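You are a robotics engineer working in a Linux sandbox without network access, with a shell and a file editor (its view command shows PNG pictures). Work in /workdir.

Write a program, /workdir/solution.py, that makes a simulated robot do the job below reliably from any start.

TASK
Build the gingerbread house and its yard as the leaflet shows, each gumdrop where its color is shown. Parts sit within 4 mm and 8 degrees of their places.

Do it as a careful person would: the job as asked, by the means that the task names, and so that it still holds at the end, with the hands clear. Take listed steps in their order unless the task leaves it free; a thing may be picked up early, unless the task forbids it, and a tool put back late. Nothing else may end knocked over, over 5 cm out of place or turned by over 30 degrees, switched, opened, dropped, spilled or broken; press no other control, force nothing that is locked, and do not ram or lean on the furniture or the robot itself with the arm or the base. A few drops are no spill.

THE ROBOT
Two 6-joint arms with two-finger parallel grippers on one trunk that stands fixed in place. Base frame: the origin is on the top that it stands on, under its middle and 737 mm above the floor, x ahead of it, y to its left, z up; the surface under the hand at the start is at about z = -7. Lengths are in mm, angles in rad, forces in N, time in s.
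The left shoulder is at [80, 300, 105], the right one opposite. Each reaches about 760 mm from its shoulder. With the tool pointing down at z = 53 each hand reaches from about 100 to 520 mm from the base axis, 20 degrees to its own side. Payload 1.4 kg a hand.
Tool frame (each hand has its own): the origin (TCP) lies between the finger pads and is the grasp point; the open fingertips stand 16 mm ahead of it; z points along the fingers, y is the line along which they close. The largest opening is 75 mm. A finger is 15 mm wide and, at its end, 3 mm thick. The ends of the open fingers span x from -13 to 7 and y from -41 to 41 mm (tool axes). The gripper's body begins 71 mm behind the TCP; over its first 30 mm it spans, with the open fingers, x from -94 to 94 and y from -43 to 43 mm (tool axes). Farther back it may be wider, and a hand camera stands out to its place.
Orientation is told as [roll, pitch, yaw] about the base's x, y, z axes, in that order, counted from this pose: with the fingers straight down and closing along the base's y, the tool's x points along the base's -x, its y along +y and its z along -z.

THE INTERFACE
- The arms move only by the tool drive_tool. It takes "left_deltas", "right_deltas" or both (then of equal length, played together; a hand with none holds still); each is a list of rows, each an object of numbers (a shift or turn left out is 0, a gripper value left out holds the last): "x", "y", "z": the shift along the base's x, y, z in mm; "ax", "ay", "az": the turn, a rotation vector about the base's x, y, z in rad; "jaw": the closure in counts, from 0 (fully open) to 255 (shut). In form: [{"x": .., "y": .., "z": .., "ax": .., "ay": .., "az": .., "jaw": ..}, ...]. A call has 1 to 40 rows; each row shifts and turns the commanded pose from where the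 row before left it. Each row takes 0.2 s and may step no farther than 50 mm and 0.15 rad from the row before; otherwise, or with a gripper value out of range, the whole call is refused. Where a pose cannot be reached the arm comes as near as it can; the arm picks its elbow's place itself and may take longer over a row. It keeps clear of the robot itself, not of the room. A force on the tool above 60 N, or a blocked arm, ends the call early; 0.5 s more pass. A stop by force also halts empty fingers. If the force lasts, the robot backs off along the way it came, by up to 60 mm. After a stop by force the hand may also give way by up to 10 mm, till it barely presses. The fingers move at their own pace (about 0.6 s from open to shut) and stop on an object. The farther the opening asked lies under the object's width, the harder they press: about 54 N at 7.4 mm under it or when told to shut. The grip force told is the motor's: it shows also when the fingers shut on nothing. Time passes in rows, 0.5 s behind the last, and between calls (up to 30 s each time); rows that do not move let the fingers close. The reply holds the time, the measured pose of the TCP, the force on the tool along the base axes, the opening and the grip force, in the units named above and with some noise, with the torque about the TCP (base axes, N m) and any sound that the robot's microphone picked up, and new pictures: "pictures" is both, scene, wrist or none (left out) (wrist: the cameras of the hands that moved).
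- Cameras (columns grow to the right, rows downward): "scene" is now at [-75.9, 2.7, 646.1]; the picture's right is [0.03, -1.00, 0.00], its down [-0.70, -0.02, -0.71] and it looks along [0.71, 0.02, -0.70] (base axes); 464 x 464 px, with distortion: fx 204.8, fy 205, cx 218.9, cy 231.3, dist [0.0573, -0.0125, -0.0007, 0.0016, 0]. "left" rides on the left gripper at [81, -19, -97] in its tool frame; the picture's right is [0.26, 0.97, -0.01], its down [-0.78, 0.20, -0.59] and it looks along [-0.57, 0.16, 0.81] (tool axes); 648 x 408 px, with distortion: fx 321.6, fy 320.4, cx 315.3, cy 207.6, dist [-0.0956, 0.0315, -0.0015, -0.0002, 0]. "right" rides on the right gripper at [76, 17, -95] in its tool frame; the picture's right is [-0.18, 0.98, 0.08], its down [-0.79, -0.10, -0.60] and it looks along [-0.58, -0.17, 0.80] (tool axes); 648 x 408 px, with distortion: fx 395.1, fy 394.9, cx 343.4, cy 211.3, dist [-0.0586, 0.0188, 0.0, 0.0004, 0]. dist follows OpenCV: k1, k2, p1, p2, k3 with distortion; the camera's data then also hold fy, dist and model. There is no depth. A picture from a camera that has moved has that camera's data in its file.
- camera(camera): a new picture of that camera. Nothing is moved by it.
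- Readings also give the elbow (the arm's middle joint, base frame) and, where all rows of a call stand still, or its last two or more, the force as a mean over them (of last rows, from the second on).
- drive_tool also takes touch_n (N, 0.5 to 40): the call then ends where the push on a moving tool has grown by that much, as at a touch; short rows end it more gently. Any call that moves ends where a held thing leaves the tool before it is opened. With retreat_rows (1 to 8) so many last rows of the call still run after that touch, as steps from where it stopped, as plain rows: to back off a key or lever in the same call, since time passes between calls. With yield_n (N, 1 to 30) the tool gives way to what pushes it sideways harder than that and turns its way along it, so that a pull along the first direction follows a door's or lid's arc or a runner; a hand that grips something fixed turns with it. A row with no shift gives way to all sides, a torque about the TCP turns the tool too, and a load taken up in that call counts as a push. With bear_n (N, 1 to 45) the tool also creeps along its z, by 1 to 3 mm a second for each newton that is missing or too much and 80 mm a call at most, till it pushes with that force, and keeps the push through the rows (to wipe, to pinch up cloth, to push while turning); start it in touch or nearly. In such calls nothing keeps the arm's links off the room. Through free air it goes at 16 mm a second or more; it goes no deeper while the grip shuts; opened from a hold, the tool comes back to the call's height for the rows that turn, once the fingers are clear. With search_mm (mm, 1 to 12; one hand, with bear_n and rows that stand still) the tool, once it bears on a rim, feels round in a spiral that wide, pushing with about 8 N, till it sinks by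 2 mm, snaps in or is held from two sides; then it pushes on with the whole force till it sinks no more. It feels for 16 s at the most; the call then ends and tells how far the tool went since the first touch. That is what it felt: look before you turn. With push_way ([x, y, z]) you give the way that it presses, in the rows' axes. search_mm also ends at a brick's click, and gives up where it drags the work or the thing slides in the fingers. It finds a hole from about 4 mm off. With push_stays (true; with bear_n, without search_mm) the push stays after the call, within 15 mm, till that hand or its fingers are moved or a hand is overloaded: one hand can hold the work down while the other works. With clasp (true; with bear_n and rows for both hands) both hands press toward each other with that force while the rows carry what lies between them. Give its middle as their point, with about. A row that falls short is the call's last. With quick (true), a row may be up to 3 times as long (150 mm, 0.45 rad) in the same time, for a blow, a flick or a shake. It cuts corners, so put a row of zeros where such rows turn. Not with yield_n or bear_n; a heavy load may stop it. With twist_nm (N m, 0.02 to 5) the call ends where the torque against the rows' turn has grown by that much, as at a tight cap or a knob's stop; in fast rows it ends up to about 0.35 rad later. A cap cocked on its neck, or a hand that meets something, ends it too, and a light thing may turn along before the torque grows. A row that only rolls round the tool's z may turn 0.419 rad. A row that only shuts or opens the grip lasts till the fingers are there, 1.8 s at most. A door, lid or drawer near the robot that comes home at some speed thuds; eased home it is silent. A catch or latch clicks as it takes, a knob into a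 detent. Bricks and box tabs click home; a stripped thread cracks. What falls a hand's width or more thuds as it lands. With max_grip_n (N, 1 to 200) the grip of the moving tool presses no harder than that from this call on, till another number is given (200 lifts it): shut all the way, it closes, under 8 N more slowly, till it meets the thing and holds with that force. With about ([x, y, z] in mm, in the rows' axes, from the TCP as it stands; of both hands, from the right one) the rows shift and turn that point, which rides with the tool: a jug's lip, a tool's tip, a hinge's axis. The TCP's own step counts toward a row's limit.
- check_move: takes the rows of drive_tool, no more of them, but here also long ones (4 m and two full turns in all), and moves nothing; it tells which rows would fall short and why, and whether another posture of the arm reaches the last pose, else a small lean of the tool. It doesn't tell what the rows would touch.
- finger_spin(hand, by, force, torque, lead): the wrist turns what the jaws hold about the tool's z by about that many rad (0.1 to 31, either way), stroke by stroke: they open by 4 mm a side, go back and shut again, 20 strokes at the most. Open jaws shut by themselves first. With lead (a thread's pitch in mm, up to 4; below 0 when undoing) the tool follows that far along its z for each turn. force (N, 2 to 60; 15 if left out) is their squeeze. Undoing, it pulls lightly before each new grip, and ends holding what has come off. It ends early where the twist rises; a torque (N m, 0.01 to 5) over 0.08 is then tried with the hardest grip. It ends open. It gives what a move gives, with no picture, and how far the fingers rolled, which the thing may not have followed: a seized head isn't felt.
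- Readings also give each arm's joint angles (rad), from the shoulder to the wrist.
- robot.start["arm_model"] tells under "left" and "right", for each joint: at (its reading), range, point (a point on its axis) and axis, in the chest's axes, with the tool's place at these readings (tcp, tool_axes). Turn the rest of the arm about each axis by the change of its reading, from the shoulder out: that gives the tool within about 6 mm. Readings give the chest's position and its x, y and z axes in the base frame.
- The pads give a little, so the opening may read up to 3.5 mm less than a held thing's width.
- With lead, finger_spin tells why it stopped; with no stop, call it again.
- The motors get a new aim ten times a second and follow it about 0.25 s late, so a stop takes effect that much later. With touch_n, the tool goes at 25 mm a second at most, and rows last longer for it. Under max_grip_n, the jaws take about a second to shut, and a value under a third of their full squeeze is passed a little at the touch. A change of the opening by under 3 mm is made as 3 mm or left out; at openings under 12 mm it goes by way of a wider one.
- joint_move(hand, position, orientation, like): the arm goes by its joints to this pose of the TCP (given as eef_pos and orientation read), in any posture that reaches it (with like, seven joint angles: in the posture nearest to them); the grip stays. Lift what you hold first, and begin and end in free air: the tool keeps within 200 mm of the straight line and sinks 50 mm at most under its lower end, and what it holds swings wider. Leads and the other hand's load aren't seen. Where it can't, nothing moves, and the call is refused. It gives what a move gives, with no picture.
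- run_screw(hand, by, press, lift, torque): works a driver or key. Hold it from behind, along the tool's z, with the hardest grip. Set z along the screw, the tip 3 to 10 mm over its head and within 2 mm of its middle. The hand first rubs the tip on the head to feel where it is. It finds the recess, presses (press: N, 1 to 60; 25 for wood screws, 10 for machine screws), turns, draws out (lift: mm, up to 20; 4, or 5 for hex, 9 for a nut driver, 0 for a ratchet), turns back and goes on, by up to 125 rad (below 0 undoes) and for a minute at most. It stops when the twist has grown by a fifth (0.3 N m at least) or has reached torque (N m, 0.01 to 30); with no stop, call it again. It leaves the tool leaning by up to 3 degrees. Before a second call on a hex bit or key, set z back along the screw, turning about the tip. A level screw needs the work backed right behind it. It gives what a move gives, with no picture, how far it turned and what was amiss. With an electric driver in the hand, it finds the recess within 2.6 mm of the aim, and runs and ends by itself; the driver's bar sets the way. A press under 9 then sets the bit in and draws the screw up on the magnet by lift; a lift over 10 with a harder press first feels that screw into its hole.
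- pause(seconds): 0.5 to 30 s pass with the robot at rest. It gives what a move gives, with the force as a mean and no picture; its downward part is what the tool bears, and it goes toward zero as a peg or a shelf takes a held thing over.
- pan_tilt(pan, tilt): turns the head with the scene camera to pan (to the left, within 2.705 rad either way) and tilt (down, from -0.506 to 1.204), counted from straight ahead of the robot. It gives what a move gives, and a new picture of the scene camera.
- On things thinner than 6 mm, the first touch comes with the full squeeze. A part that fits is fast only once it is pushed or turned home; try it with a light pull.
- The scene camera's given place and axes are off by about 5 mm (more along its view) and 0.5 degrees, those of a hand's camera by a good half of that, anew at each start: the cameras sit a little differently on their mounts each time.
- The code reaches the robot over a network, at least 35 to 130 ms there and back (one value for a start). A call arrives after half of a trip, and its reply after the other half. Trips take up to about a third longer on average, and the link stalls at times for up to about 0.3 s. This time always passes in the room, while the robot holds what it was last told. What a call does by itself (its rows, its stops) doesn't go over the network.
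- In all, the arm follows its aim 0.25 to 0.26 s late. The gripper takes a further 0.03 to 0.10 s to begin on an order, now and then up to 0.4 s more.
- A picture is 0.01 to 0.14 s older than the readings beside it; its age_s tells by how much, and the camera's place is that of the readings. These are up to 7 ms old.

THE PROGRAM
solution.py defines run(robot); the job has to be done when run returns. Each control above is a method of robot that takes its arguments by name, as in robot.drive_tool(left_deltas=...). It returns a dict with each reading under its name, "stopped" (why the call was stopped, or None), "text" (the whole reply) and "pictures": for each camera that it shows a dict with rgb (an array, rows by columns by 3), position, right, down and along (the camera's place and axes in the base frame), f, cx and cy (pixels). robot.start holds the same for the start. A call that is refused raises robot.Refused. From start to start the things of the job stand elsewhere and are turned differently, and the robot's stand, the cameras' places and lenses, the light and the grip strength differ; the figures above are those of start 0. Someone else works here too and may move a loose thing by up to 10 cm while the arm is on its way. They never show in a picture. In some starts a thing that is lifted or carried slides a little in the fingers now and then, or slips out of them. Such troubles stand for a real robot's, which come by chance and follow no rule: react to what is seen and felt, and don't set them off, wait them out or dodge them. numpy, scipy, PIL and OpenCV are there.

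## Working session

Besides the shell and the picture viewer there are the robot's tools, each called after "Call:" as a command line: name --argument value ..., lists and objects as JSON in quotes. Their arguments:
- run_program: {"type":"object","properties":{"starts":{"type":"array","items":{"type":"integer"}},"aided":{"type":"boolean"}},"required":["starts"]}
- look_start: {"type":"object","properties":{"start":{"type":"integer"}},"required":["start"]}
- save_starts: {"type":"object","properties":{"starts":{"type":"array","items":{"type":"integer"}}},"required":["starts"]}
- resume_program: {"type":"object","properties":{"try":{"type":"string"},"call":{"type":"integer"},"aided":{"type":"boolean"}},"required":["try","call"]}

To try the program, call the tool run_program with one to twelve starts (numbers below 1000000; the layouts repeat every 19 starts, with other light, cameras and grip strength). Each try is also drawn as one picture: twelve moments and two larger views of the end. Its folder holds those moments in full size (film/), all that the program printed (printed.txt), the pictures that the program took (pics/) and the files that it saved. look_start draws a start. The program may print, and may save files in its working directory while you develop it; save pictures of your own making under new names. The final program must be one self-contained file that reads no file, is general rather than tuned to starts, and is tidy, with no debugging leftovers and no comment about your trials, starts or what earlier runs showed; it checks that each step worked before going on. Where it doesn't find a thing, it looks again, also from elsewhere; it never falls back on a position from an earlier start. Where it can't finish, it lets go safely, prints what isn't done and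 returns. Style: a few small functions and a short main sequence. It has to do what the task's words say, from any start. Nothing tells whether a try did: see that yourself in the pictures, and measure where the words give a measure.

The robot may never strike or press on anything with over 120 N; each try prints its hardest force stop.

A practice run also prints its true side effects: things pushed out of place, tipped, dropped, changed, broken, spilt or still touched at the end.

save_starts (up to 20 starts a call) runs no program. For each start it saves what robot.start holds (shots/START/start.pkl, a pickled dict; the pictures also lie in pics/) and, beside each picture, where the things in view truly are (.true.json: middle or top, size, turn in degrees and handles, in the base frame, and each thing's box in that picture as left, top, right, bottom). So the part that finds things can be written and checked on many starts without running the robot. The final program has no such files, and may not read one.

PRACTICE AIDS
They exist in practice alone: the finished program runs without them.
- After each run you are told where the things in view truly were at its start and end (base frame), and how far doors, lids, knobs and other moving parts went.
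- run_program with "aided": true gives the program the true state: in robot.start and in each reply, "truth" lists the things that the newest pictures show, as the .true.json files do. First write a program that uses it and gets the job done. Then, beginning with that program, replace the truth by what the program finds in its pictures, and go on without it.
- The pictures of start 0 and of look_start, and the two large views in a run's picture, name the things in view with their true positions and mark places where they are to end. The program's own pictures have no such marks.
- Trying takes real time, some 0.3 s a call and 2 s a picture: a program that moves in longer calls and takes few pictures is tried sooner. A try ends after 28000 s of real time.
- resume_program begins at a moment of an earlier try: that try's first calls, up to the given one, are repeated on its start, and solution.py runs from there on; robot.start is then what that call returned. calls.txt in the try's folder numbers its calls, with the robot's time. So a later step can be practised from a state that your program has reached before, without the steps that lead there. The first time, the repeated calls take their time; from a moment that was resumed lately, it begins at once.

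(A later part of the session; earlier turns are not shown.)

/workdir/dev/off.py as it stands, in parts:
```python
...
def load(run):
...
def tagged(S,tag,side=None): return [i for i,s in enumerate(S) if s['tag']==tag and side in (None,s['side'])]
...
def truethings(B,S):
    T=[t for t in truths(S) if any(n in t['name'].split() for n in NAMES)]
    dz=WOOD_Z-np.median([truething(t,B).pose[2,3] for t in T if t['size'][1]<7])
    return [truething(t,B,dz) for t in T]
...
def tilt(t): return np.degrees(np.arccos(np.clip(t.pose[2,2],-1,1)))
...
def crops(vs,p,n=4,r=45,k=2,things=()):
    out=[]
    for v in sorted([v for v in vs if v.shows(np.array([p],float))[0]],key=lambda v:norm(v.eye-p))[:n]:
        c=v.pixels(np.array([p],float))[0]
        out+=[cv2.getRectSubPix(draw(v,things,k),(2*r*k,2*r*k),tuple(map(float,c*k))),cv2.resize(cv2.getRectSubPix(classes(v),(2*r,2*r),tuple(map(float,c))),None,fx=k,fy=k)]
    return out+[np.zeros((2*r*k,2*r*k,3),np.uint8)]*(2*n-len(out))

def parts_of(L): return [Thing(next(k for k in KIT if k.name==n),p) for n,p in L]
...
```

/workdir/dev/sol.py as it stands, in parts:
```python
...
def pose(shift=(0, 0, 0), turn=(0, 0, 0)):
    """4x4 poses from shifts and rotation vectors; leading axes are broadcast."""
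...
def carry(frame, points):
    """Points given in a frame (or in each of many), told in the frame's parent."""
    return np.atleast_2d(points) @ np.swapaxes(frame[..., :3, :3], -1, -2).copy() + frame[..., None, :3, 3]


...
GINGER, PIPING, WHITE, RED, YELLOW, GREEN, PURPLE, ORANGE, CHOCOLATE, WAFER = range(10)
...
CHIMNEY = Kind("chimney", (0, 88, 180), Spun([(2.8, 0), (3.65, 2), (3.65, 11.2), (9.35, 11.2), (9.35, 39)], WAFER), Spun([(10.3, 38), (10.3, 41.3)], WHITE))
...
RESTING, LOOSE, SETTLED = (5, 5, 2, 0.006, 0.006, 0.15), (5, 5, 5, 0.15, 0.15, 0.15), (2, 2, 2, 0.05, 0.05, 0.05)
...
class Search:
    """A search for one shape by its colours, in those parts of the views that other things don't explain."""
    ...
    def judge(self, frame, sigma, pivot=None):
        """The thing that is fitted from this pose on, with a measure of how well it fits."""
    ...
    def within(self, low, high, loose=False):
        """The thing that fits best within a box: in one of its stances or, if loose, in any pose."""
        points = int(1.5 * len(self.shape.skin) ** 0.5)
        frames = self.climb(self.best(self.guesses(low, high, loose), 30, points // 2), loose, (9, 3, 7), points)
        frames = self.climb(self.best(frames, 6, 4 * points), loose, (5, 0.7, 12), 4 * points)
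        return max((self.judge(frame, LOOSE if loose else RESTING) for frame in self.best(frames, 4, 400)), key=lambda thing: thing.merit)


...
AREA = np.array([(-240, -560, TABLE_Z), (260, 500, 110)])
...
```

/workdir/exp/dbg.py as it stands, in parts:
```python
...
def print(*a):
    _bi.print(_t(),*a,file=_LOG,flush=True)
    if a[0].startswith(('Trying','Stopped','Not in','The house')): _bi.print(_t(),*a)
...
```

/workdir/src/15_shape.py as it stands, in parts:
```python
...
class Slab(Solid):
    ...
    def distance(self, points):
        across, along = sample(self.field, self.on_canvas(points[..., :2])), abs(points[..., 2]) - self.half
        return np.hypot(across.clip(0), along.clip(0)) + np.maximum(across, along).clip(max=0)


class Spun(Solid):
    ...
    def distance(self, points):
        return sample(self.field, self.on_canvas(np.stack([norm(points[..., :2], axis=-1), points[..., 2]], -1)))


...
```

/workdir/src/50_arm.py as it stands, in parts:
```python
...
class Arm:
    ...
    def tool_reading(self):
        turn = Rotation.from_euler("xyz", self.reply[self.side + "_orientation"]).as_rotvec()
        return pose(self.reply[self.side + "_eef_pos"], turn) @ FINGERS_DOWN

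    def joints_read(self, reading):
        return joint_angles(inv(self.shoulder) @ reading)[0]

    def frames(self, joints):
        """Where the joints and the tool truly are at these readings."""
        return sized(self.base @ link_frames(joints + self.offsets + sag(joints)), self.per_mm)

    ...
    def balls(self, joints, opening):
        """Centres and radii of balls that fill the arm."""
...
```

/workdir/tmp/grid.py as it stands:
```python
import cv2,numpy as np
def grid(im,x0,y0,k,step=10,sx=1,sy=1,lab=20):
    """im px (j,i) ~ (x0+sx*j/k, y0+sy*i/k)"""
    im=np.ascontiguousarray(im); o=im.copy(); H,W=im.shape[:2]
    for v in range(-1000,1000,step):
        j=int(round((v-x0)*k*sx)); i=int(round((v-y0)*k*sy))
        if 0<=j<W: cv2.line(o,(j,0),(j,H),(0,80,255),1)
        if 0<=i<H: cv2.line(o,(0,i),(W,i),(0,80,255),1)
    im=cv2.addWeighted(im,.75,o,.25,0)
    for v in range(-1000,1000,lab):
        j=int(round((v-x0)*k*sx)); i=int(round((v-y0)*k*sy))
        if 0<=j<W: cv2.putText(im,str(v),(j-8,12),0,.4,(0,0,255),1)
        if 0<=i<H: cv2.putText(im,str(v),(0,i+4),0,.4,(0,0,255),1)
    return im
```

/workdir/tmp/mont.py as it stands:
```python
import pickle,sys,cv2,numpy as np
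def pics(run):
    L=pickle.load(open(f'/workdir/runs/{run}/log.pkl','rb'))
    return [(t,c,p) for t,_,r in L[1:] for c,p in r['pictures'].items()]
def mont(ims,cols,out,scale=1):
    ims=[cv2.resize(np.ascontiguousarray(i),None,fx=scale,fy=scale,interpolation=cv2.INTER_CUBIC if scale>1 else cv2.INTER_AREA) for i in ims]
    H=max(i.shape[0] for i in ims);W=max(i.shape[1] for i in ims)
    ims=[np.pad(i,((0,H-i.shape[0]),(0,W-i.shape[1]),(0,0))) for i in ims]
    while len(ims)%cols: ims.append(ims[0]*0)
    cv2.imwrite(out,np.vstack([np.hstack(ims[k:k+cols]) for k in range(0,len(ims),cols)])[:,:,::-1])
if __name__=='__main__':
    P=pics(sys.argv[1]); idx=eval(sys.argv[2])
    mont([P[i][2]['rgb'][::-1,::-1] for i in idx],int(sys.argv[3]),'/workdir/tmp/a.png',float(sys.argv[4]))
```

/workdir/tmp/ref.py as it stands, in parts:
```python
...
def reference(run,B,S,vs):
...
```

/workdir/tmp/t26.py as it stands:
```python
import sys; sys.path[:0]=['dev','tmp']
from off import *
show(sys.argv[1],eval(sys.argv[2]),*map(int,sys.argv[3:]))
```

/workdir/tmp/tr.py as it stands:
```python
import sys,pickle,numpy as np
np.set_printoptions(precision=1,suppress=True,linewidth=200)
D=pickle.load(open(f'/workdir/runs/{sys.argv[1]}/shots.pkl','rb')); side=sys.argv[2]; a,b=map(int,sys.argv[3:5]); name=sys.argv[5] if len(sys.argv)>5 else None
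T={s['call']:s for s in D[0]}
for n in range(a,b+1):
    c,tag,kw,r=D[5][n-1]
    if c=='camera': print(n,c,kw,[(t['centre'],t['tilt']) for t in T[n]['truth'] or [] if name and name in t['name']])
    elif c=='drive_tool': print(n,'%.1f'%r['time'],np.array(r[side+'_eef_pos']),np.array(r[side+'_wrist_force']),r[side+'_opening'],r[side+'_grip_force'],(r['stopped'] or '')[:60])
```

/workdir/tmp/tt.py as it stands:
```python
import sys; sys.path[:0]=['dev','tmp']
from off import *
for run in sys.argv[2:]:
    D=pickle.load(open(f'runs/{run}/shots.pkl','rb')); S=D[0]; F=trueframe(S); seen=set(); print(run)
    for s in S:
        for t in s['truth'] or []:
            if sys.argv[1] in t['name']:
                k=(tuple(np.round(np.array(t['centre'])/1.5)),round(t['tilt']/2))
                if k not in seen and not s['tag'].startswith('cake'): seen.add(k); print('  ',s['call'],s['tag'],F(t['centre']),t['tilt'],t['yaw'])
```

View /workdir/tmp/a.png

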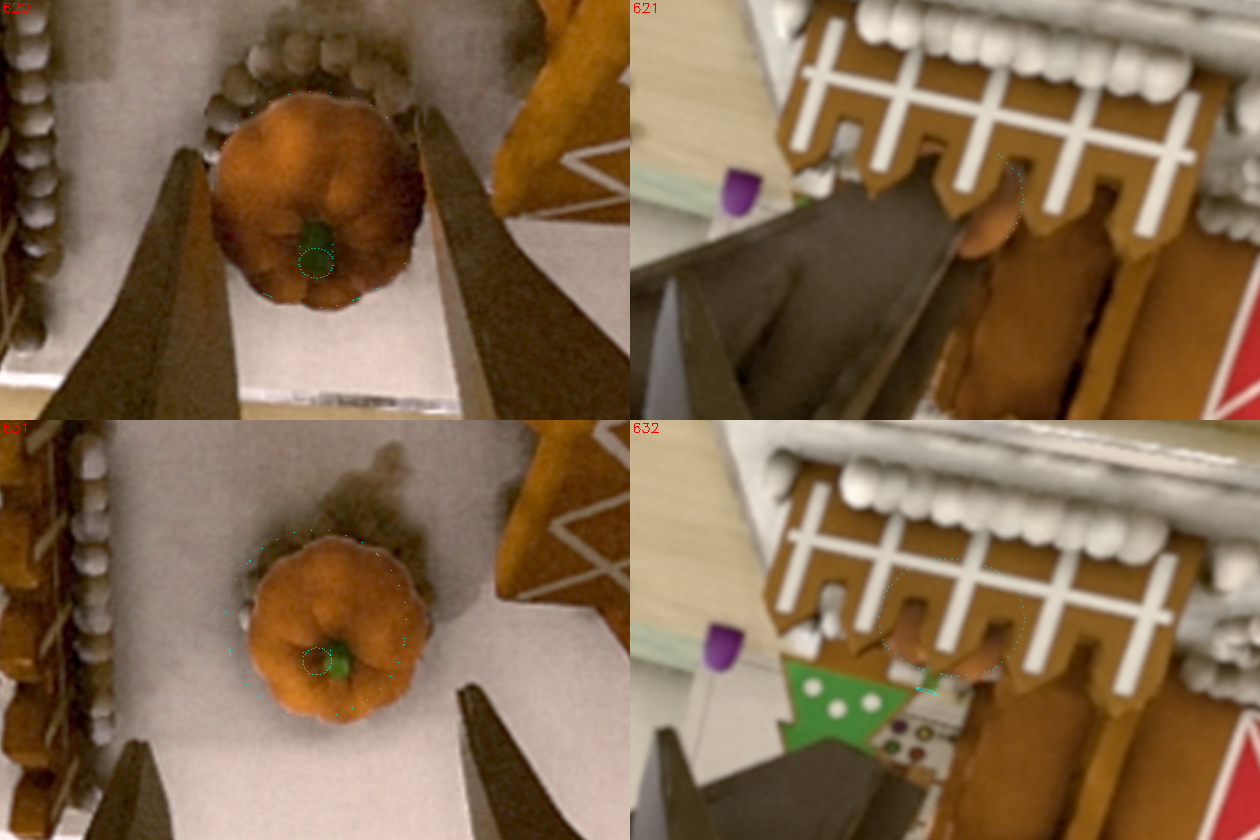

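```bash
cd /workdir && export OMP_NUM_THREADS=1; cat > tmp/t40.py <<'E'
import sys; sys.path[:0]=['dev','tmp']
from off import *
run,side=sys.argv[1:3]; B,S,V=load(run); a=B.arms[side=='right']; TR=B.D[5]
for n in eval(sys.argv[3]):
    r=TR[n-1][3]
    if TR[n-1][0]!='drive_tool': continue
    a.reply=r; j=a.joints_read(a.tool_reading())
    P=parts_of([s for s in S if s['call']<=n][-1]['parts'])
    c,rad=a.balls(j,a.opening); out=[]
    for i,t in enumerate(B.fixtures+P):
        d=t.shape.distance(carry(inv(t.pose),c[3:]))-rad[3:]
        out.append((round(float(d.min()),1),getattr(t.shape,'name',type(t.shape).__name__),tuple(c[3:][d.argmin()].round())))
    print(n,a.opening,a.frames(j)[6][:3,3],*[f"{o[0]} {o[1]} {np.array(o[2])}" for o in sorted(out,key=lambda o:o[0])[:4]])
E
python3 tmp/t40.py 030_start43 right "range(626,631)"; sed -n 1,60p src/15_shape.py | head -5; grep -n "def clearance" -A16 src/*.py
```

```text
626 26.8 [-43.21 -79.69  26.22] 0.1 pumpkin [-59. -83.  20.] 4.5 Balls [-27. -81.  10.] 8.6 Block [-27. -81.  10.] 9.3 gable [-21. -79.  57.]
627 26.8 [-43.19 -79.53  22.91] -0.2 pumpkin [-59. -83.  17.] 1.5 Balls [-57. -86.   7.] 5.3 Block [-56. -89.   7.] 9.1 gable [-21. -79.  53.]
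628 26.8 [-43.05 -79.21  22.7 ] -0.4 pumpkin [-59. -82.  16.] 1.2 Balls [-57. -86.   7.] 5.1 Block [-56. -88.   7.] 8.9 gable [-21. -79.  53.]
629 37.6 [-44.   -79.47  22.48] 4.8 Block [-63. -90.   6.] 4.8 Balls [-24. -74.   8.] 5.0 pumpkin [-24. -73.  16.] 6.5 gable [-17. -78.  53.]
630 37.6 [-42.61 -86.29  60.09] 12.7 gable [-23. -76.  55.] 16.7 roof [  25. -142.  225.] 17.3 roof [-23. -77.  59.] 19.8 pumpkin [-23. -80.  45.]
# ---------------------------------------------------------------- shapes

GINGER, PIPING, WHITE, RED, YELLOW, GREEN, PURPLE, ORANGE, CHOCOLATE, WAFER = range(10)
PIXELS_PER_MM = 4

src/15_shape.py:165:def clearance(things, centres, radii, enough=25.0):
src/15_shape.py-166-    """The least gap between each set of balls and the things, told up to a gap that is enough."""
src/15_shape.py-167-    sets = centres.reshape((-1,) + centres.shape[-2:])
src/15_shape.py-168-    radii, gaps = np.broadcast_to(radii, sets.shape[1]), np.full(len(sets), float(enough))
src/15_shape.py-169-    middles = sets.mean(0)
src/15_shape.py-170-    reaches = norm(sets - middles, axis=2).max(0) + radii + enough
src/15_shape.py-171-    for thing in things:
src/15_shape.py-172-        balls = np.flatnonzero(thing.shape.beyond(carry(inv(thing.pose), middles)) < reaches)
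src/15_shape.py-173-        local = carry(inv(thing.pose), sets[:, balls].reshape(-1, 3)).reshape(len(sets), -1, 3)
src/15_shape.py-174-        rows, columns = np.nonzero(thing.shape.beyond(local) < radii[balls] + gaps[:, None].clip(0))
src/15_shape.py-175-        if len(rows):
src/15_shape.py-176-            np.minimum.at(gaps, rows, thing.shape.distance(local[rows, columns]) - radii[balls[columns]])
src/15_shape.py-177-    return gaps.reshape(centres.shape[:-2])
src/15_shape.py-178-
src/15_shape.py-179-
src/15_shape.py-180-def mirrored(half):
src/15_shape.py-181-    """A ring from its right half, given from the bottom up."""
```

```bash
cd /workdir && export OMP_NUM_THREADS=1; grep FOUND runs/030_*/log.txt; cat > tmp/t41.py <<'E'
import sys; sys.path[:0]=['dev','tmp']
from off import *
B,S,V=load('030_start50'); vs=[V(i) for i in tagged(S,'survey')]
print(len(vs)); P=parts_of(S[tagged(S,'leaflet')[0]]['parts']); O=P[:-1]; print(P[-1].middle)
s=Search(CHIMNEY,vs[-18:],O)
for k in range(6):
    t=s.within(*AREA,k>3); print(t.middle,tilt(t),t.fit.quality,t.match,t.sure)
t=s.judge(pose((121,-336,-7.2)),RESTING); print('true',t.middle,t.fit.quality,t.match)
u=s.judge(P[-1].pose,RESTING); print('false',u.middle,u.fit.quality,u.match)
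cv2.imwrite('tmp/a.png',np.vstack([np.hstack(crops(vs,x.middle,things=[x])) for x in (t,u)])[...,::-1])
E
python3 tmp/t41.py; cat src/20_view.py
```

```text
runs/030_start22/log.txt:[72] FOUND 17 pictures 28 chimney [-104.5 -385.9   13. ]
runs/030_start43/log.txt:[76] FOUND 17 pictures 30 chimney [ 148.6 -275.7   13.8]
runs/030_start48/log.txt:[75] FOUND 17 pictures 30 chimney [  41.5 -403.9   13. ]
runs/030_start48/log.txt:[724] FOUND 17 pictures 191 green gumdrop [ -34.5 -376.7    2.5]
runs/030_start50/log.txt:[79] FOUND 17 pictures 32 chimney [ 27.1 393.9 -15.3]
15
[ 27.11 393.93 -15.28]
[ 28.41 375.94  -2.99] 179.99368150635766 0.24215298167899768 0.3966997453810178 False
[ 29.92 395.37  -9.24] 87.99236070896667 0.2725948824045578 0.4875554057562099 False
[ 26.92 392.82 -11.71] 87.9997233274435 0.27839865732975344 0.4649722348511014 False
[ 27.15 376.82  -0.26] 88.00918696208508 0.3021546050388107 0.40720871269263625 False
[ 27.69 394.68 -11.  ] 95.12238029653209 0.30457678551534584 0.4783814004977513 False
[ 26.86 393.37 -13.5 ] 93.97867998811286 0.3357095186126818 0.4994364869009616 True
true [ 124.12 -336.22   13.93] 0.07908348910635747 -0.8585258900512917
false [ 26.54 393.7  -14.88] 0.3344695824142996 0.4770035612681602
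# ---------------------------------------------------------------- pictures

# The usual tone of each colour, and how far it spreads.
PALETTE = {GINGER: ((0.61, 4.0, 4.35), (0.12, 0.32, 0.6)), WHITE: ((0.4, 2.9, 6.3), (2.3, 0.35, 0.55)),
           RED: ((0.1, 4.8, 4.35), (0.17, 0.45, 0.5)), YELLOW: ((1.36, 4.9, 4.5), (0.08, 0.38, 0.55)),
           GREEN: ((2.2, 4.6, 3.85), (0.26, 0.5, 0.65)), PURPLE: ((-0.87, 4.15, 4.2), (0.25, 0.45, 0.65)),
           ORANGE: ((0.64, 5.05, 5.0), (0.11, 0.37, 0.75)), CHOCOLATE: ((0.64, 3.65, 4.0), (0.14, 0.28, 0.3)),
           WAFER: ((1.02, 4.5, 4.15), (0.07, 0.2, 0.6))}


def ramp(values, zero, one):
    return ((values - zero) / (one - zero)).clip(0, 1)


def tones_of(log):
    """Hue and the logarithms of chroma and brightness, from the logarithms of red, green and blue."""
    red, green, blue = np.moveaxis(np.exp(log), -1, 0)
    chroma = (red - green + 1j * (green - blue)) * np.complex64(np.exp(-1j))
    return np.stack([np.angle(chroma) + 1, np.log(abs(chroma) + 8), np.log(np.maximum.reduce([red, green, blue]))], -1)


def likeness(tones, usual, spread):
    return np.exp(5 - (tones - np.float32(usual)) ** 2 @ (0.5 / np.float32(spread) ** 2))


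class View:
    """A picture, freed of its lens's distortion, with its camera's pose, which may be off by so many pixels of slack."""

    def __init__(self, picture):
        axes = Rotation.from_matrix(np.transpose([picture["right"], picture["down"], picture["along"]]))
        self.pose = self.reading = pose(picture["position"], axes.as_rotvec())
        self.lens = np.array([[picture["f"], 0, picture["cx"]], [0, picture.get("fy", picture["f"]), picture["cy"]], Z])
        size, distortion = picture["rgb"].shape[1::-1], np.array(picture.get("dist", np.zeros(5)), float)
        source = cv2.initUndistortRectifyMap(self.lens, distortion, None, self.lens, size, cv2.CV_32FC2)[0]
        self.rgb = cv2.remap(picture["rgb"], source, None, cv2.INTER_CUBIC, borderMode=cv2.BORDER_REPLICATE)
        self.log = np.log(cv2.GaussianBlur(np.float32(self.rgb), (0, 0), 0.7) + 10)
        self.free = np.pad(np.float32(((source > 0) & (source < size)).all(2))[3:-3, 3:-3], 3)
        self.cast, self.backdrop, self.slack = np.zeros(3), None, 1.8

    @cached_property
    def colours(self):
        """For each colour of the kit, how well each pixel matches it, from 0 to 1."""
        tones, (wood, top) = tones_of(self.log - np.float32(self.cast)), self.backdrop
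        bare = 1 + likeness(tones, wood, (0.04, 0.11, 0.2)) + likeness(tones, top, (0.4, 0.12, 0.4))
        tones[..., 0] -= 0.4 * (wood[0] - 1)
        found = {colour: 1 - bare / (bare + likeness(tones, *tone)) for colour, tone in PALETTE.items()}
        iced = cv2.morphologyEx(np.maximum(found[GINGER], found[GREEN]), cv2.MORPH_CLOSE, np.ones((7, 7)))
        return {**found, GINGER: np.maximum(found[GINGER], 0.9 * iced * (1 - found[GREEN])),
                PIPING: np.maximum(iced, 0.5 * found[WHITE]),
                WHITE: found[WHITE] * (1 - 0.6 * cv2.blur(found[WHITE], (121, 121)))}

    @cached_property
    def over_table(self):
        rays = grid(*map(np.arange, self.free.shape), [1])[:, [1, 0, 2]] @ inv(self.lens).T @ self.pose[:3, :3].T
        met = self.eye + rays * ((self.eye[2] - TABLE_Z) / (-rays[:, 2:]).clip(1e-3))
        leaflet = (met[:, 0] > 205) & (abs(met[:, 1]) < 230)
        return np.float32((abs(met[:, :2]) < (300, 600)).all(1) & ~leaflet).reshape(self.free.shape)

    @property
    def eye(self):
        return self.pose[:3, 3]

    def pixels(self, points, frame=np.eye(4)):
        """Where points that are given in a frame (or in each of many) show."""
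        matrix = (self.lens @ (inv(self.pose) @ frame)[..., :3, :]).astype(points.dtype)
        seen = matrix[..., :3] @ np.swapaxes(points, -1, -2) + matrix[..., 3:]
        return np.swapaxes(seen[..., :2, :] / np.maximum(seen[..., 2:, :], 1e-3), -1, -2)

    def slopes(self, points, pivot):
        """How the points' pixels move with each of the six small motions of the pivot frame."""
        steps = np.diag([1e-2] * 3 + [1e-4] * 3)
        moved = self.pixels(points, pivot @ pose(steps[:, :3], steps[:, 3:]) @ inv(pivot))
        return np.moveaxis(moved - self.pixels(points), 0, -1) / steps.diagonal()

    def cover(self, corners):
        """Mark the picture as hidden behind a convex body."""
        corners = corners[(corners - self.eye) @ self.pose[:3, 2] > 8]
        if len(corners):
            outline = cv2.convexHull(np.int32(self.pixels(corners).round()))
            cv2.fillConvexPoly(self.free, outline, 0)
            cv2.polylines(self.free, [outline], True, 0, 7)

    def unexplained(self, things):
        """The mask of the pixels that look at the work area and show neither a hand nor one of the things."""
        mask = self.free * self.over_table
        for thing in things:
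            depth = (thing.middle - self.eye) @ self.pose[:3, 2]
            columns, rows = np.int32(self.pixels(thing.shape.skin[:, :3], thing.pose).clip(0, np.subtract(mask.shape[::-1], 1))).T
            dots, size = np.zeros(mask.shape, np.uint8), int(2 * self.lens[0, 0] / max(depth, 60)) * 2 + 1
            dots[rows, columns] = self.free[rows, columns]
            mask[cv2.dilate(dots, np.ones((size, size))) > 0] = 0
        return mask

    def shows(self, points, things=()):
        """Whether each point is in the picture, and hidden neither by a hand nor by one of the things."""
        shown = sample(self.free, self.pixels(points)) > 0.99
        for thing in things:
            shown[shown] = ~thing.hides(points[shown], self.eye)
        return shown
```

View /workdir/tmp/a.png

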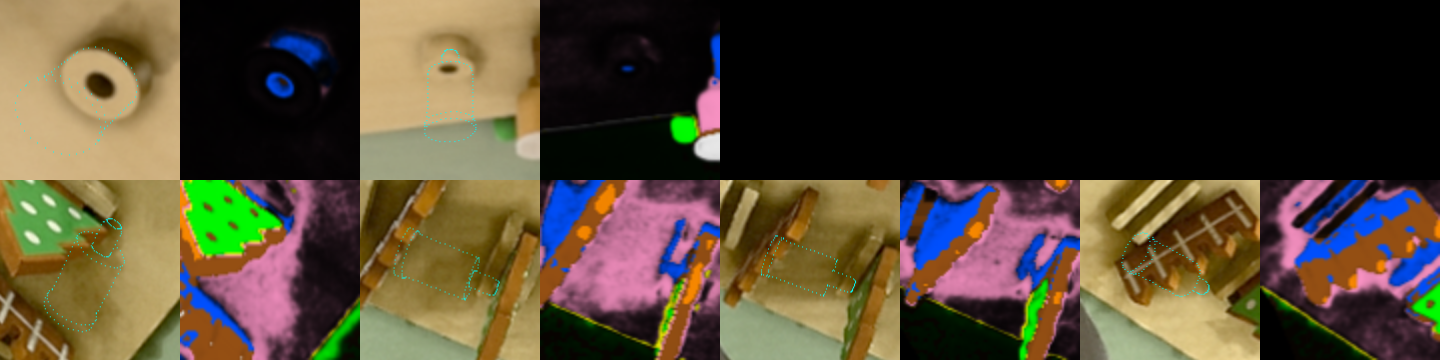

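```bash
cd /workdir && cat tmp/bm.sh; cat $(grep -o 'tmp/[a-z0-9]*\.py' tmp/bm.sh | head -1); sed -n 95,163p src/15_shape.py
```

```text
export OMP_NUM_THREADS=1; python3 tmp/ref.py 1 015_start{39,40,42,43} 016_start{45,48,49,50,51} 018_start56 > tmp/o1 2>&1 & python3 tmp/ref.py 1 016_start{52,53,54,56} 013_start{0,22,6,9,36,8} > tmp/o2 2>&1; wait; cat tmp/o1 tmp/o2 | cut -c5-250
# reference poses for a run, seeded by truth
import sys,time,os; sys.path.insert(0,'dev')
from off import *
def reference(run,B,S,vs):
    f=f'/workdir/runs/{run}/ref.pkl'
    if not os.path.exists(f):
        T=truethings(B,S); A=[];D=[]
        for t in T:
            if t.shape in (WALL,GABLE,*GUMDROPS.values()):
                x=Search(t.shape,vs,[]).within(t.middle-30,t.middle+30)
                if x.sure and norm(x.middle-t.middle)<20: A.append(t.middle); D.append(x.middle-t.middle)
        A=np.array(A);D=np.array(D); M=np.c_[np.ones(len(A)),A[:,1]]; w=np.ones(len(A))
        for _ in range(8):
            c=np.linalg.lstsq(M*w[:,None],D*w[:,None],rcond=None)[0]; w=1/(1+norm(M@c-D,axis=1))
        for t in T: t.pose=pose((c[0]+c[1]*t.middle[1])*(1,1,0))@t.pose
        for t in T:
            o=[x for x in T if x is not t]; s=Search(t.shape,vs,o); t.pose=s.judge(s.judge(t.pose,RESTING).pose,RESTING).pose
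        pickle.dump([(nameof(t),t.pose) for t in T],open(f,'wb'))
    return [Thing(NAMES[n],p) for n,p in pickle.load(open(f,'rb'))]
def off(a,b):
    return abs(b.shape.distance(carry(inv(b.pose)@a.pose,a.shape.skin[:200,:3]))).max()
if __name__=='__main__':
  N=int(sys.argv[1])
  for run in sys.argv[2:]:
    B,S,V=load(run); vs=allviews(B,S,V,'survey')[:int(os.environ.get('NV',99))]; T=reference(run,B,S,vs); t0=time.time(); bad=[]; n=0
    for rep in range(N):
        found=[]
        for sh in KIT:
            left=[x for x in T if x.shape is sh and x not in found]
            if not left: continue
            t=Search(sh,vs,found).within(*AREA); tt=min(left,key=lambda x:norm(x.middle-t.middle)); found.append(tt); n+=1
            e=max(off(t,tt)-2,norm(t.middle-tt.middle))
            if e>4 or not t.sure: bad.append(f"{'FALSE ' if t.sure else ''}{sh.name} e{e:.0f} q{t.fit.quality:.2f} m{t.match:.2f}")
    print(run,f'{(time.time()-t0)/n:.2f}s {len(bad)}/{n}','; '.join(sorted(bad)))
        skin, edges = [], []
        for angle in np.arange(0, np.pi, step):
            left, here, right = ([[np.cos(a), np.sin(a), 0], Z] for a in (angle - step / 2, angle, angle + step / 2))
            areas = (lengths * abs(points[:, 0]) * step)[:, None]
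            skin.append(table(points @ here, normals @ here, areas, colour))
            edges.append(table(points @ here, normals @ left, normals @ right, normals[:, ::-1] * (-1, 1) @ here, colour))
            edges.append(table(self.rings[0] @ here, turns @ here, np.roll(turns, 1, 0) @ here, np.cross(*here), colour))
        self.skin, self.edges = self.placed(skin, 1), self.placed(edges, 3)

    def distance(self, points):
        return sample(self.field, self.on_canvas(np.stack([norm(points[..., :2], axis=-1), points[..., 2]], -1)))


class Shape:
    """Solids that are joined into one thing. Its skin is shuffled, with points near edges rather first."""

    def __init__(self, *solids):
        self.solids = solids
        skin, edges = np.vstack([solid.skin for solid in solids]), np.vstack([solid.edges for solid in solids])
        self.low, self.high = edges[:, :3].min(0), edges[:, :3].max(0)
        self.middle = (self.low + self.high) / 2
        skin = skin[self.distance(skin[:, :3] + 0.8 * skin[:, 3:6]) > 0.2]
        self.skin = skin[np.argsort(RANDOM.random(len(skin)) * (3 + KDTree(edges[:, :3]).query(skin[:, :3])[0]))]
        self.edges = edges[self.distance(edges[:, :3] + unit(edges[:, 3:6] + edges[:, 6:9])) > 0.2]

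    def distance(self, points):
        return np.min([solid.distance(carry(inv(solid.frame), points)) for solid in self.solids], 0)

    def beyond(self, points):
        """How far points lie outside the shape's box, at least."""
        return np.maximum.reduce([abs(points[..., i] - self.middle[i]) - (self.high[i] - self.middle[i]) for i in range(3)])

    def hides(self, points, eye):
        """Whether the shape lies between each point and the eye."""
        ways = unit(eye - points) + 1e-9
        crossings = (np.array([self.low, self.high])[:, None] - points) / ways
        enter = crossings.min(0).max(1).clip(0.5)
        leave = np.minimum(crossings.max(0).min(1), norm(eye - points, axis=1))
        hit = enter < leave
        if hit.any():
            depths = np.linspace(enter[hit], leave[hit], 18)[1:-1, :, None]
            hit[hit] = self.distance(points[hit] + depths * ways[hit]).min(0) < -0.3
        return hit

    def contour(self, eye):
        """The edges that show from the eye: points, tangents, outward vectors (zero on creases) and colours."""
        points, first, second, tangents, colours = np.split(self.edges, [3, 6, 9, 12], 1)
        ways = unit(eye - points)
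        facing, bend = np.array([(first * ways).sum(1), (second * ways).sum(1)]), (first * second).sum(1)
        rim = facing.prod(0) < 0
        crease, mark = (facing.min(0) > 0.12) & (bend < 0.6), (facing.min(0) > 0.3) & (bend > 0.99999) & (first != second).any(1)
        keep = rim | crease | mark
        outward = rim[:, None] * (first + second) + mark[:, None] * unit(second - first)
        return points[keep], tangents[keep], outward[keep], np.int32(colours[keep, 0])


class Thing:
    """A shape at a pose."""

    def __init__(self, shape, frame=np.eye(4)):
        self.shape, self.pose, self.fit = shape, frame, None

    @property
    def middle(self):
        return carry(self.pose, self.shape.middle)[0]

    def hides(self, points, eye):
        return self.shape.hides(carry(inv(self.pose), points), carry(inv(self.pose), eye))
```

```bash
cd /workdir && export OMP_NUM_THREADS=1; cat > tmp/t42.py <<'E'
import sys; sys.path[:0]=['dev','tmp']
from off import *
from ref import reference
base=CHIMNEY.skin.copy()
for run in sys.argv[1:]:
    B,S,V=load(run); n=min(tagged(S,'leaflet')+[len(S)]); vs=[V(i) for i in tagged(S,'survey') if i<n]
    if run<'020': T=reference(run,B,S,vs)
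    else:
        T=parts_of(S[n]['parts']); T=[t for t in T if t.shape is not CHIMNEY]+[t for t in truethings(B,S[:n]) if t.shape is CHIMNEY][:1]
    c=[t for t in T if t.shape is CHIMNEY][0]; s=Search(CHIMNEY,vs,[t for t in T if t is not c]); out=[]
    for w in (1,3,6):
        CHIMNEY.skin=base.copy(); CHIMNEY.skin[base[:,7]==WHITE,6]*=w
        for k in range(2):
            t=s.within(*AREA); e=norm(t.middle-c.middle); out.append(f"{'**' if e>25 else ''}q{t.fit.quality:.2f} m{t.match:.2f}")
        out.append('|')
    print(run,*out)
E
python3 tmp/t42.py 030_start{50,22,43,48} 028_start{39,45,48,50} 015_start{40,42} > tmp/o1 2>&1 & python3 tmp/t42.py 016_start{49,51,52,53,54,56} 013_start{0,6,9,36,8} > tmp/o2 2>&1; wait; cat tmp/o1 tmp/o2
```

```text
030_start50 **q0.24 m0.40 **q0.27 m0.49 | **q0.30 m0.44 **q0.28 m0.33 | q0.42 m0.49 q0.43 m0.46 |
030_start22 q0.52 m0.53 q0.52 m0.52 | q0.52 m0.54 q0.51 m0.54 | q0.51 m0.56 q0.52 m0.56 |
030_start43 q0.53 m0.39 q0.53 m0.39 | q0.53 m0.43 q0.52 m0.41 | q0.54 m0.45 q0.52 m0.48 |
030_start48 q0.51 m0.45 q0.51 m0.43 | q0.51 m0.51 q0.51 m0.51 | q0.50 m0.54 q0.50 m0.54 |
028_start39 q0.57 m0.61 q0.57 m0.62 | q0.57 m0.60 q0.56 m0.61 | q0.57 m0.59 q0.55 m0.60 |
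028_start45 q0.51 m0.42 **q0.20 m0.16 | **q0.15 m0.27 q0.50 m0.49 | q0.51 m0.52 q0.52 m0.49 |
028_start48 **q0.19 m0.30 q0.51 m0.41 | q0.51 m0.47 q0.50 m0.48 | q0.51 m0.50 q0.51 m0.49 |
028_start50 **q0.26 m0.42 **q0.25 m0.50 | q0.44 m0.46 q0.45 m0.42 | q0.44 m0.49 q0.44 m0.49 |
015_start40 q0.49 m0.36 q0.49 m0.37 | q0.49 m0.39 q0.50 m0.37 | q0.49 m0.37 q0.48 m0.36 |
015_start42 q0.42 m0.36 q0.42 m0.38 | q0.42 m0.37 q0.42 m0.36 | q0.44 m0.38 q0.42 m0.37 |
016_start49 q0.48 m0.40 q0.48 m0.41 | q0.49 m0.39 q0.49 m0.41 | q0.50 m0.40 q0.49 m0.44 |
016_start51 q0.54 m0.34 q0.54 m0.36 | q0.54 m0.38 q0.54 m0.37 | q0.54 m0.39 q0.53 m0.37 |
016_start52 q0.47 m0.54 q0.48 m0.54 | q0.47 m0.57 q0.47 m0.56 | q0.47 m0.57 q0.48 m0.57 |
016_start53 **q0.20 m0.56 **q0.19 m0.62 | **q0.17 m0.56 **q0.18 m0.40 | q0.48 m0.43 q0.48 m0.43 |
016_start54 **q0.17 m0.46 **q0.17 m0.40 | **q0.15 m0.33 q0.53 m0.50 | q0.54 m0.52 **q0.19 m0.46 |
016_start56 q0.45 m0.49 q0.44 m0.50 | q0.45 m0.46 q0.44 m0.48 | q0.45 m0.49 q0.43 m0.48 |
013_start0 q0.57 m0.55 q0.57 m0.57 | q0.56 m0.61 q0.57 m0.64 | q0.57 m0.65 q0.57 m0.64 |
013_start6 q0.48 m0.40 q0.48 m0.39 | q0.48 m0.52 q0.47 m0.52 | q0.48 m0.55 q0.47 m0.57 |
013_start9 q0.57 m0.44 q0.57 m0.43 | q0.58 m0.51 q0.58 m0.51 | q0.57 m0.54 q0.57 m0.53 |
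013_start36 **q0.09 m0.12 q0.54 m0.28 | q0.54 m0.26 q0.52 m0.24 | q0.54 m0.26 **q0.17 m0.30 |
013_start8 q0.61 m0.33 q0.62 m0.31 | q0.62 m0.51 q0.62 m0.51 | q0.61 m0.60 q0.62 m0.57 |
```

```bash
cd /workdir && sed -n '/^\[70[0-9]\]/,$p' runs/030_start48/log.txt | grep -v "held\|judge 4" | cut -c1-170 | head -70; grep -B12 -A14 "Trying" runs/030_start22/log.txt | cut -c1-220
```

```text
[701]    judge 2 (0.1 0.2 -1.3 | -0.3 0.1 -0.0) q0.45 m0.08
[701]   SITS red gumdrop True [ 0.1  0.5 -0.7] tilt 0.5 yaw -74.7
[706] INSPECT green gumdrop [-105.9 -380.4    2.6] moved 0.5 tilt 0 q0.56 m0.81
[706]   PLAN right cost 1.5 to [-48.2 -19.2   0. ] hold [ 0.9 -3.3 23.7] tilts 20 20
[711]    judge 1 (-0.0 -0.0 -0.0 | -0.0 0.0 0.0) q0.01 m-0.77
[711] Trying again: the green gumdrop isn't where it was.
[716] INSPECT green gumdrop [ -77.1 -394.    37.5] moved 47.3 tilt 57 q0.19 m-0.14
[718] INSPECT green gumdrop [ -99.7 -433.6   25.8] moved 58.4 tilt 148 q0.03 m-0.38
[724] FOUND 17 pictures 191 green gumdrop [ -34.5 -376.7    2.5]
[728] INSPECT green gumdrop [ -34.3 -376.8    2.6] moved 0.2 tilt 0 q0.59 m0.80
[728]   PLAN right cost 1.5 to [-48.2 -19.2   0. ] hold [ 2.4  2.4 23.7] tilts 20 20
[732]    judge 1 (0.5 -0.2 -0.0 | -0.0 0.0 0.0) q0.42 m0.67
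[739]    grip True w15.9 15.5/1.6 15.2/3.7
[757]    lower -0.1,-0.3,3.8/-0 -0.1,-0.5,0.6/1 0.1,-0.3,0.5/2
[761]    judge 2 (-0.1 -0.2 -1.4 | -0.1 0.2 -0.0) q0.59 m0.36
[761]   SITS green gumdrop True [-0.  -0.5 -1. ] tilt 0.1 yaw -75.0
[766] INSPECT yellow gumdrop [-144.5 -208.   -11. ] moved 1.2 tilt 92 q0.66 m0.75
[766]   PLAN left cost 1.4 to [-183.4   88.3  -11.8] hold [-13.9  -3.7  14.1] tilts 17 8
[771]    judge 1 (0.9 0.9 0.0 | 0.0 -0.0 0.0) q0.62 m0.75
[782]    grip True w15.9 15.5/1.5 15.2/4.4
[794]    lower -0.2,-0.3,3.9/-0 0.9,0.2,-0.5/1
[797]    judge 1 (0.0 0.4 -0.1 | -0.0 -0.0 -0.1) q0.21 m0.30
[799] Trying again: the left arm has no free way.
[804] INSPECT yellow gumdrop [-182.9  101.1  -11.9] moved 5.3 tilt 92 q0.67 m0.82
[804]   PLAN left cost 0.8 to [-168.7   49.   -11.8] hold [-12.    0.   11.5] tilts 2 2
[809]    judge 1 (-0.0 -1.0 0.0 | 0.0 0.0 0.0) q0.63 m0.76
[817]    grip True w15.9 15.9/2.5
[831]    lower 0.1,0.4,4.4/-1 0.0,-0.5,1.6/2 0.3,-0.5,1.7/2
[835]    judge 2 (0.5 1.0 -1.0 | 0.1 0.3 0.3) q0.57 m0.72
[841] INSPECT yellow gumdrop [-175.4   52.3  -13. ] moved 2.0 tilt 92 q0.63 m0.78
[841]   PLAN left cost 6.0 to [-197.1  102.1  -16. ] hold [-13.8  -3.7  14.2] tilts 35 33
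[842] Trying again: the left arm has no free way.
[848] INSPECT yellow gumdrop [-176.2   53.5  -11.7] moved 1.9 tilt 92 q0.72 m0.83
[848]   PLAN left cost 5.6 to [-193.7  133.7  -16. ] hold [-11.6  -6.7  16.6] tilts 50 21
[849] Trying again: the left arm has no free way.
[854] INSPECT yellow gumdrop [-176.1   53.3  -12. ] moved 0.3 tilt 92 q0.73 m0.82
[854]   PLAN left cost 5.5 to [135.9 -12.6  -4. ] hold [-13.8  -3.7  14.2] tilts 35 31
[855] Trying again: the left arm has no free way.
[860] INSPECT yellow gumdrop [-176.1   53.3  -11.7] moved 0.3 tilt 92 q0.71 m0.83
[860]   PLAN left cost 8.1 to [-158.2  126.4  -16. ] hold [-11.6  -6.7  16.6] tilts 50 21
[861] Trying again: the left arm has no free way.
[866] INSPECT yellow gumdrop [-176.3   53.3  -11.8] moved 0.2 tilt 92 q0.72 m0.82
[866]   PLAN left cost 8.0 to [148.8  46.5  -4. ] hold [-12.5  -3.3  14.6] tilts 35 33
[867] Trying again: the left arm has no free way.
[872] INSPECT yellow gumdrop [-176.    53.3  -11.8] moved 0.3 tilt 92 q0.73 m0.82
[872]   PLAN left cost 8.7 to [148.4  -2.8  -4. ] hold [-12.4  -7.2  14.2] tilts 43 33
[876]    judge 1 (0.4 0.6 -0.0 | 0.0 0.0 0.0) q0.31 m0.57
[887]    grip True w15.9 15.2/1.8 14.8/4.0
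[909]    lower 1.2,-0.3,5.6/0 0.7,-0.6,4.6/1 W2.4,-0.8,4.4/0 2.1,-1.3,4.3/2 W3.0,-1.8,4.2/-1 1.7,-2.7,3.8/2
[930]    lower -0.5,-0.3,5.5/0 -0.2,-0.5,3.1/-0 0.4,-1.1,3.0/1 W2.2,-1.8,3.1/-0 2.0,-1.8,2.9/2 W2.5,-2.1,2.9/0 2.9,-2.3,3.0/0
[941]    lower 1.0,-0.3,6.6/-0 0.4,-0.2,5.3/-0 0.6,-0.1,2.8/0 1.0,-0.9,2.6/1
[945]    judge 2 (0.2 0.7 -0.2 | 0.1 -0.0 -0.0) q0.43 m0.61
[950] INSPECT yellow gumdrop [149.6  -2.    2. ] moved 6.8 tilt 0 q0.52 m0.79
[950]   PLAN left cost 1.3 to [-84.8  19.2   0. ] hold [-3.4  2.  23.5] tilts 10 10
[954]    judge 1 (0.1 0.1 -0.0 | -0.0 -0.0 0.0) q0.42 m0.67
[960]    grip True w15.9 15.2/2.2
[982]    lower 0.5,-0.7,3.8/0 0.3,-0.7,0.5/-0 0.3,-0.7,0.4/0
[986]    judge 2 (0.1 0.3 -1.0 | -0.2 0.2 0.0) q0.53 m0.52
[986]   SITS yellow gumdrop True [ 0.5 -0.4 -0.6] tilt 0.1 yaw -60.0
[991] INSPECT purple gumdrop [ 158.6 -336.7    2. ] moved 0.9 tilt 0 q0.59 m0.75
[991]   PLAN right cost 1.1 to [-84.8 -19.2   0. ] hold [ 1.   3.8 23.5] tilts 10 10
[995]    judge 1 (0.1 -0.0 -0.0 | 0.0 -0.0 0.0) q0.52 m0.71
[1002]    grip True w15.9 15.5/2.1
[1018]    lower 0.4,-0.8,5.0/-0 0.6,0.1,1.7/0 0.1,0.2,0.1/2
[1022]    judge 2 (0.5 -0.5 -0.2 | 0.0 0.1 -0.0) q0.57 m0.77
[1022]   SITS purple gumdrop True [ 0.6 -0.3 -0.1] tilt 0.2 yaw 29.9
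[1032]   SITS gable True [-0.2  0.9 -0.1] tilt 0.4 yaw 0.1
[1032]   SITS gable True [ 0.3  0.1 -0.2] tilt 0.5 yaw 0.1
[1032]   SITS wall True [ 0.5  1.3 -0.5] tilt 0.8 yaw 0.8
[1032]   SITS wall True [ 1.  -0.3 -0.4] tilt 1.2 yaw 0.1
[349]    held 2 (0.6 0.5 0.3 | 0.8 -0.4 -0.1) q0.66 m0.53
[353]    held 2 (-0.2 -0.3 0.2 | 0.0 0.1 -0.0) q0.71 m0.43
[359]    lower 0.6,0.2,11.7/-0 -0.2,-0.6,8.6/-0 0.4,-0.3,4.7/-0 0.0,0.0,0.7/1 0.2,0.4,0.3/1
[363]    judge 2 (0.3 -0.1 0.1 | 0.2 0.2 0.0) q0.67 m0.28
[363]   SITS ridge True [0.6 0.3 0.3] tilt 0.4 yaw 0.0
[368] INSPECT chimney [-103.5 -385.2   13.8] moved 1.4 tilt 0 q0.42 m0.48
[368]   PLAN right cost 0.3 to [28.8  0.  93.6] hold [ 1.2  4.4 33.7] tilts 20 20
[372]    judge 1 (-0.3 -0.1 -0.0 | -0.0 0.0 -0.0) q0.35 m0.40
[377]    grip True w19.2 19.4/6.0
[384]    held 2 (-1.9 0.2 2.0 | 0.1 0.5 -0.0) q0.47 m-0.36
[388]    held 2 (-5.3 -0.0 10.0 | 0.0 -0.1 0.0) q0.35 m-0.01
[395]    held 2 (3.2 -0.0 -7.3 | -0.1 0.1 0.0) q0.34 m-0.08
[398] Trying again: the right hand doesn't get to its place.
[401]    lower -8.4,-10.7,-3.5/8
[408] INSPECT chimney [-195.8  -20.   -10. ] moved 7.6 tilt 88 q0.54 m0.58
[408]   PLAN left cost 1.4 to [28.8  0.  93.6] hold [-11.8   0.   32.7] tilts 18 70
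[414]    judge 1 (-0.3 -0.0 -0.0 | 0.0 -0.0 0.0) q0.48 m0.45
[420]    grip True w19.2 19.6/10.3
[428]    held 2 (-0.4 -0.7 0.2 | -1.0 0.1 -0.1) q0.51 m0.46
[431]    held 2 (-0.2 -0.2 -0.1 | -0.4 0.0 -0.0) q0.46 m0.21
[441]    lower 0.2,-0.7,12.8/0 W0.3,-1.6,13.0/0 0.8,-1.3,12.7/1 W1.9,-2.0,12.8/1 2.1,-1.1,12.6/0
[447]    held 2 (0.0 -0.4 0.2 | -0.4 -0.3 -0.0) q0.48 m0.23
[455]    lower -0.2,-0.8,12.8/1 0.2,-0.6,12.6/-0 W1.2,-0.6,9.2/0 1.1,-1.8,8.5/0 W0.3,0.9,4.1/0 -0.8,-1.2,1.6/0 -0.5,-1.6,1.3/1
[459]    judge 2 (0.7 0.6 -1.0 | 0.6 -0.3 -0.0) q0.37 m0.35
[459]   SITS chimney True [ 0.1 -1.1  0.3] tilt 0.4 yaw -60.0
[465] INSPECT fence [ 73.1 375.1   8.9] moved 1.5 tilt 0 q0.54 m0.44
[465]   PLAN left cost 0.7 to [-88.7  79.    0. ] hold [-0.  -3.6 31.6] tilts 10 10
```

```bash
cd /workdir && export OMP_NUM_THREADS=1; python3 tmp/tr.py 030_start22 right 376 408 chimney; python3 tmp/t26.py 030_start22 "[383,384,387,388,394,395]" 2 90 2; python3 tmp/tt.py chimney 030_start22
```

```text
376 700.5 [ 158.5 -498.3   45.6] [ 0.7 -0.1 -0.1] 30.3 0.1 
377 701.5 [ 158.6 -497.5   45.4] [0.1 0.7 0.2] 19.4 6.0 
378 702.6 [ 158.9 -496.8   59.1] [-0.1  0.2  0.1] 19.4 6.2 
379 704.0 [ 160.  -497.1   69.4] [-0.4  0.4 -0.5] 19.4 5.9 
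380 712.4 [321.7 -99.9 171. ] [0.  0.8 0.3] 19.4 6.3 
381 719.7 [321.7 -99.9 171. ] [-0.4 -0.2  0.6] 19.4 5.8 
383 camera {'camera': 'right'} [([328.0, -107.0, 154.0], 1)]
384 camera {'camera': 'left'} [([328.0, -107.0, 154.0], 1)]
385 721.4 [ 324.4 -100.6  161.1] [ 1.  -0.2 -0.8] 19.4 6.0 
386 722.4 [ 326.1 -100.3  160.2] [1.4 0.8 0.8] 19.4 6.1 
387 camera {'camera': 'right'} [([332.0, -107.0, 143.0], 1)]
388 camera {'camera': 'left'} [([332.0, -107.0, 143.0], 1)]
389 724.1 [ 331.9 -100.9  156.9] [-0.3 -0.6  3.1] 19.4 6.2 
390 725.0 [ 332.7 -100.7  156.3] [-0.4 -0.2  5.9] 19.4 6.3 
391 726.0 [ 333.2 -100.6  155.7] [-0.8  0.2  6.6] 19.4 6.3 
392 727.0 [334.1 -99.5 155. ] [-1.3 -0.7  8.1] 19.4 6.4 
393 728.0 [334.6 -99.5 154.6] [-1.  -0.7  8.7] 19.4 6.0 
394 camera {'camera': 'right'} [([340.0, -107.0, 139.0], 3)]
395 camera {'camera': 'left'} [([340.0, -107.0, 139.0], 3)]
396 729.4 [334.4 -99.1 154.2] [-0.5 -0.6  9.6] 19.4 6.2 
397 730.4 [335.1 -98.9 153.3] [ 0.7 -1.3  9.2] 19.4 5.1 
398 731.4 [332.6 -99.6 137.6] [0.4 1.  6.5] 19.4 6.4 
399 738.6 [331.  -99.8 138.5] [0.1 0.3 3.7] 19.2 5.0 
400 744.4 [ 89.6 -91.   26.7] [-0.2  0.9  0.9] 19.2 4.7 
401 746.0 [ 90.4 -91.9  14.4] [-1.3 -2.2  8. ] 19.2 5.3 
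402 746.9 [ 92.9 -94.8  14.7] [ 0.2 -1.9 10.3] 28.9 0.1 
403 749.1 [  78.1 -104.1   38. ] [ 1.  -0.9 -0.4] 29.2 0.0 
404 755.5 [ 313.3 -343.4  263.8] [-0.8  0.5  0.1] 29.2 0.0 
405 761.9 [148.8 -88.9  69.7] [ 0.3 -0.2  0.1] 29.2 0.1 
406 camera {'camera': 'right'} [([99.0, -108.0, 1.0], 88)]
407 767.9 [ 75.1 -81.1  82.4] [ 0.  -0.9 -1.4] 29.2 0.1 
408 camera {'camera': 'right'} [([99.0, -108.0, 1.0], 88)]
030_start22
   41 survey [-104.05 -385.79   12.63] 0 3.0
   383 put chimney [ 25.54  -0.77 137.78] 1 93.0
   387 put chimney [ 29.41  -0.44 127.11] 1 92.0
   394 put chimney [ 37.14   0.23 123.22] 3 93.0
   406 inspect chimney [-195.73  -20.72  -10.66] 88 134.0
   427 put chimney [ 29.32   0.53 137.78] 1 36.0
   430 put chimney [ 27.39   0.36 127.11] 1 36.0
   458 put chimney [ 28.52  -1.49 113.52] 0 36.0
   481 put fence [ 28.44  -0.52 113.52] 0 36.0
```

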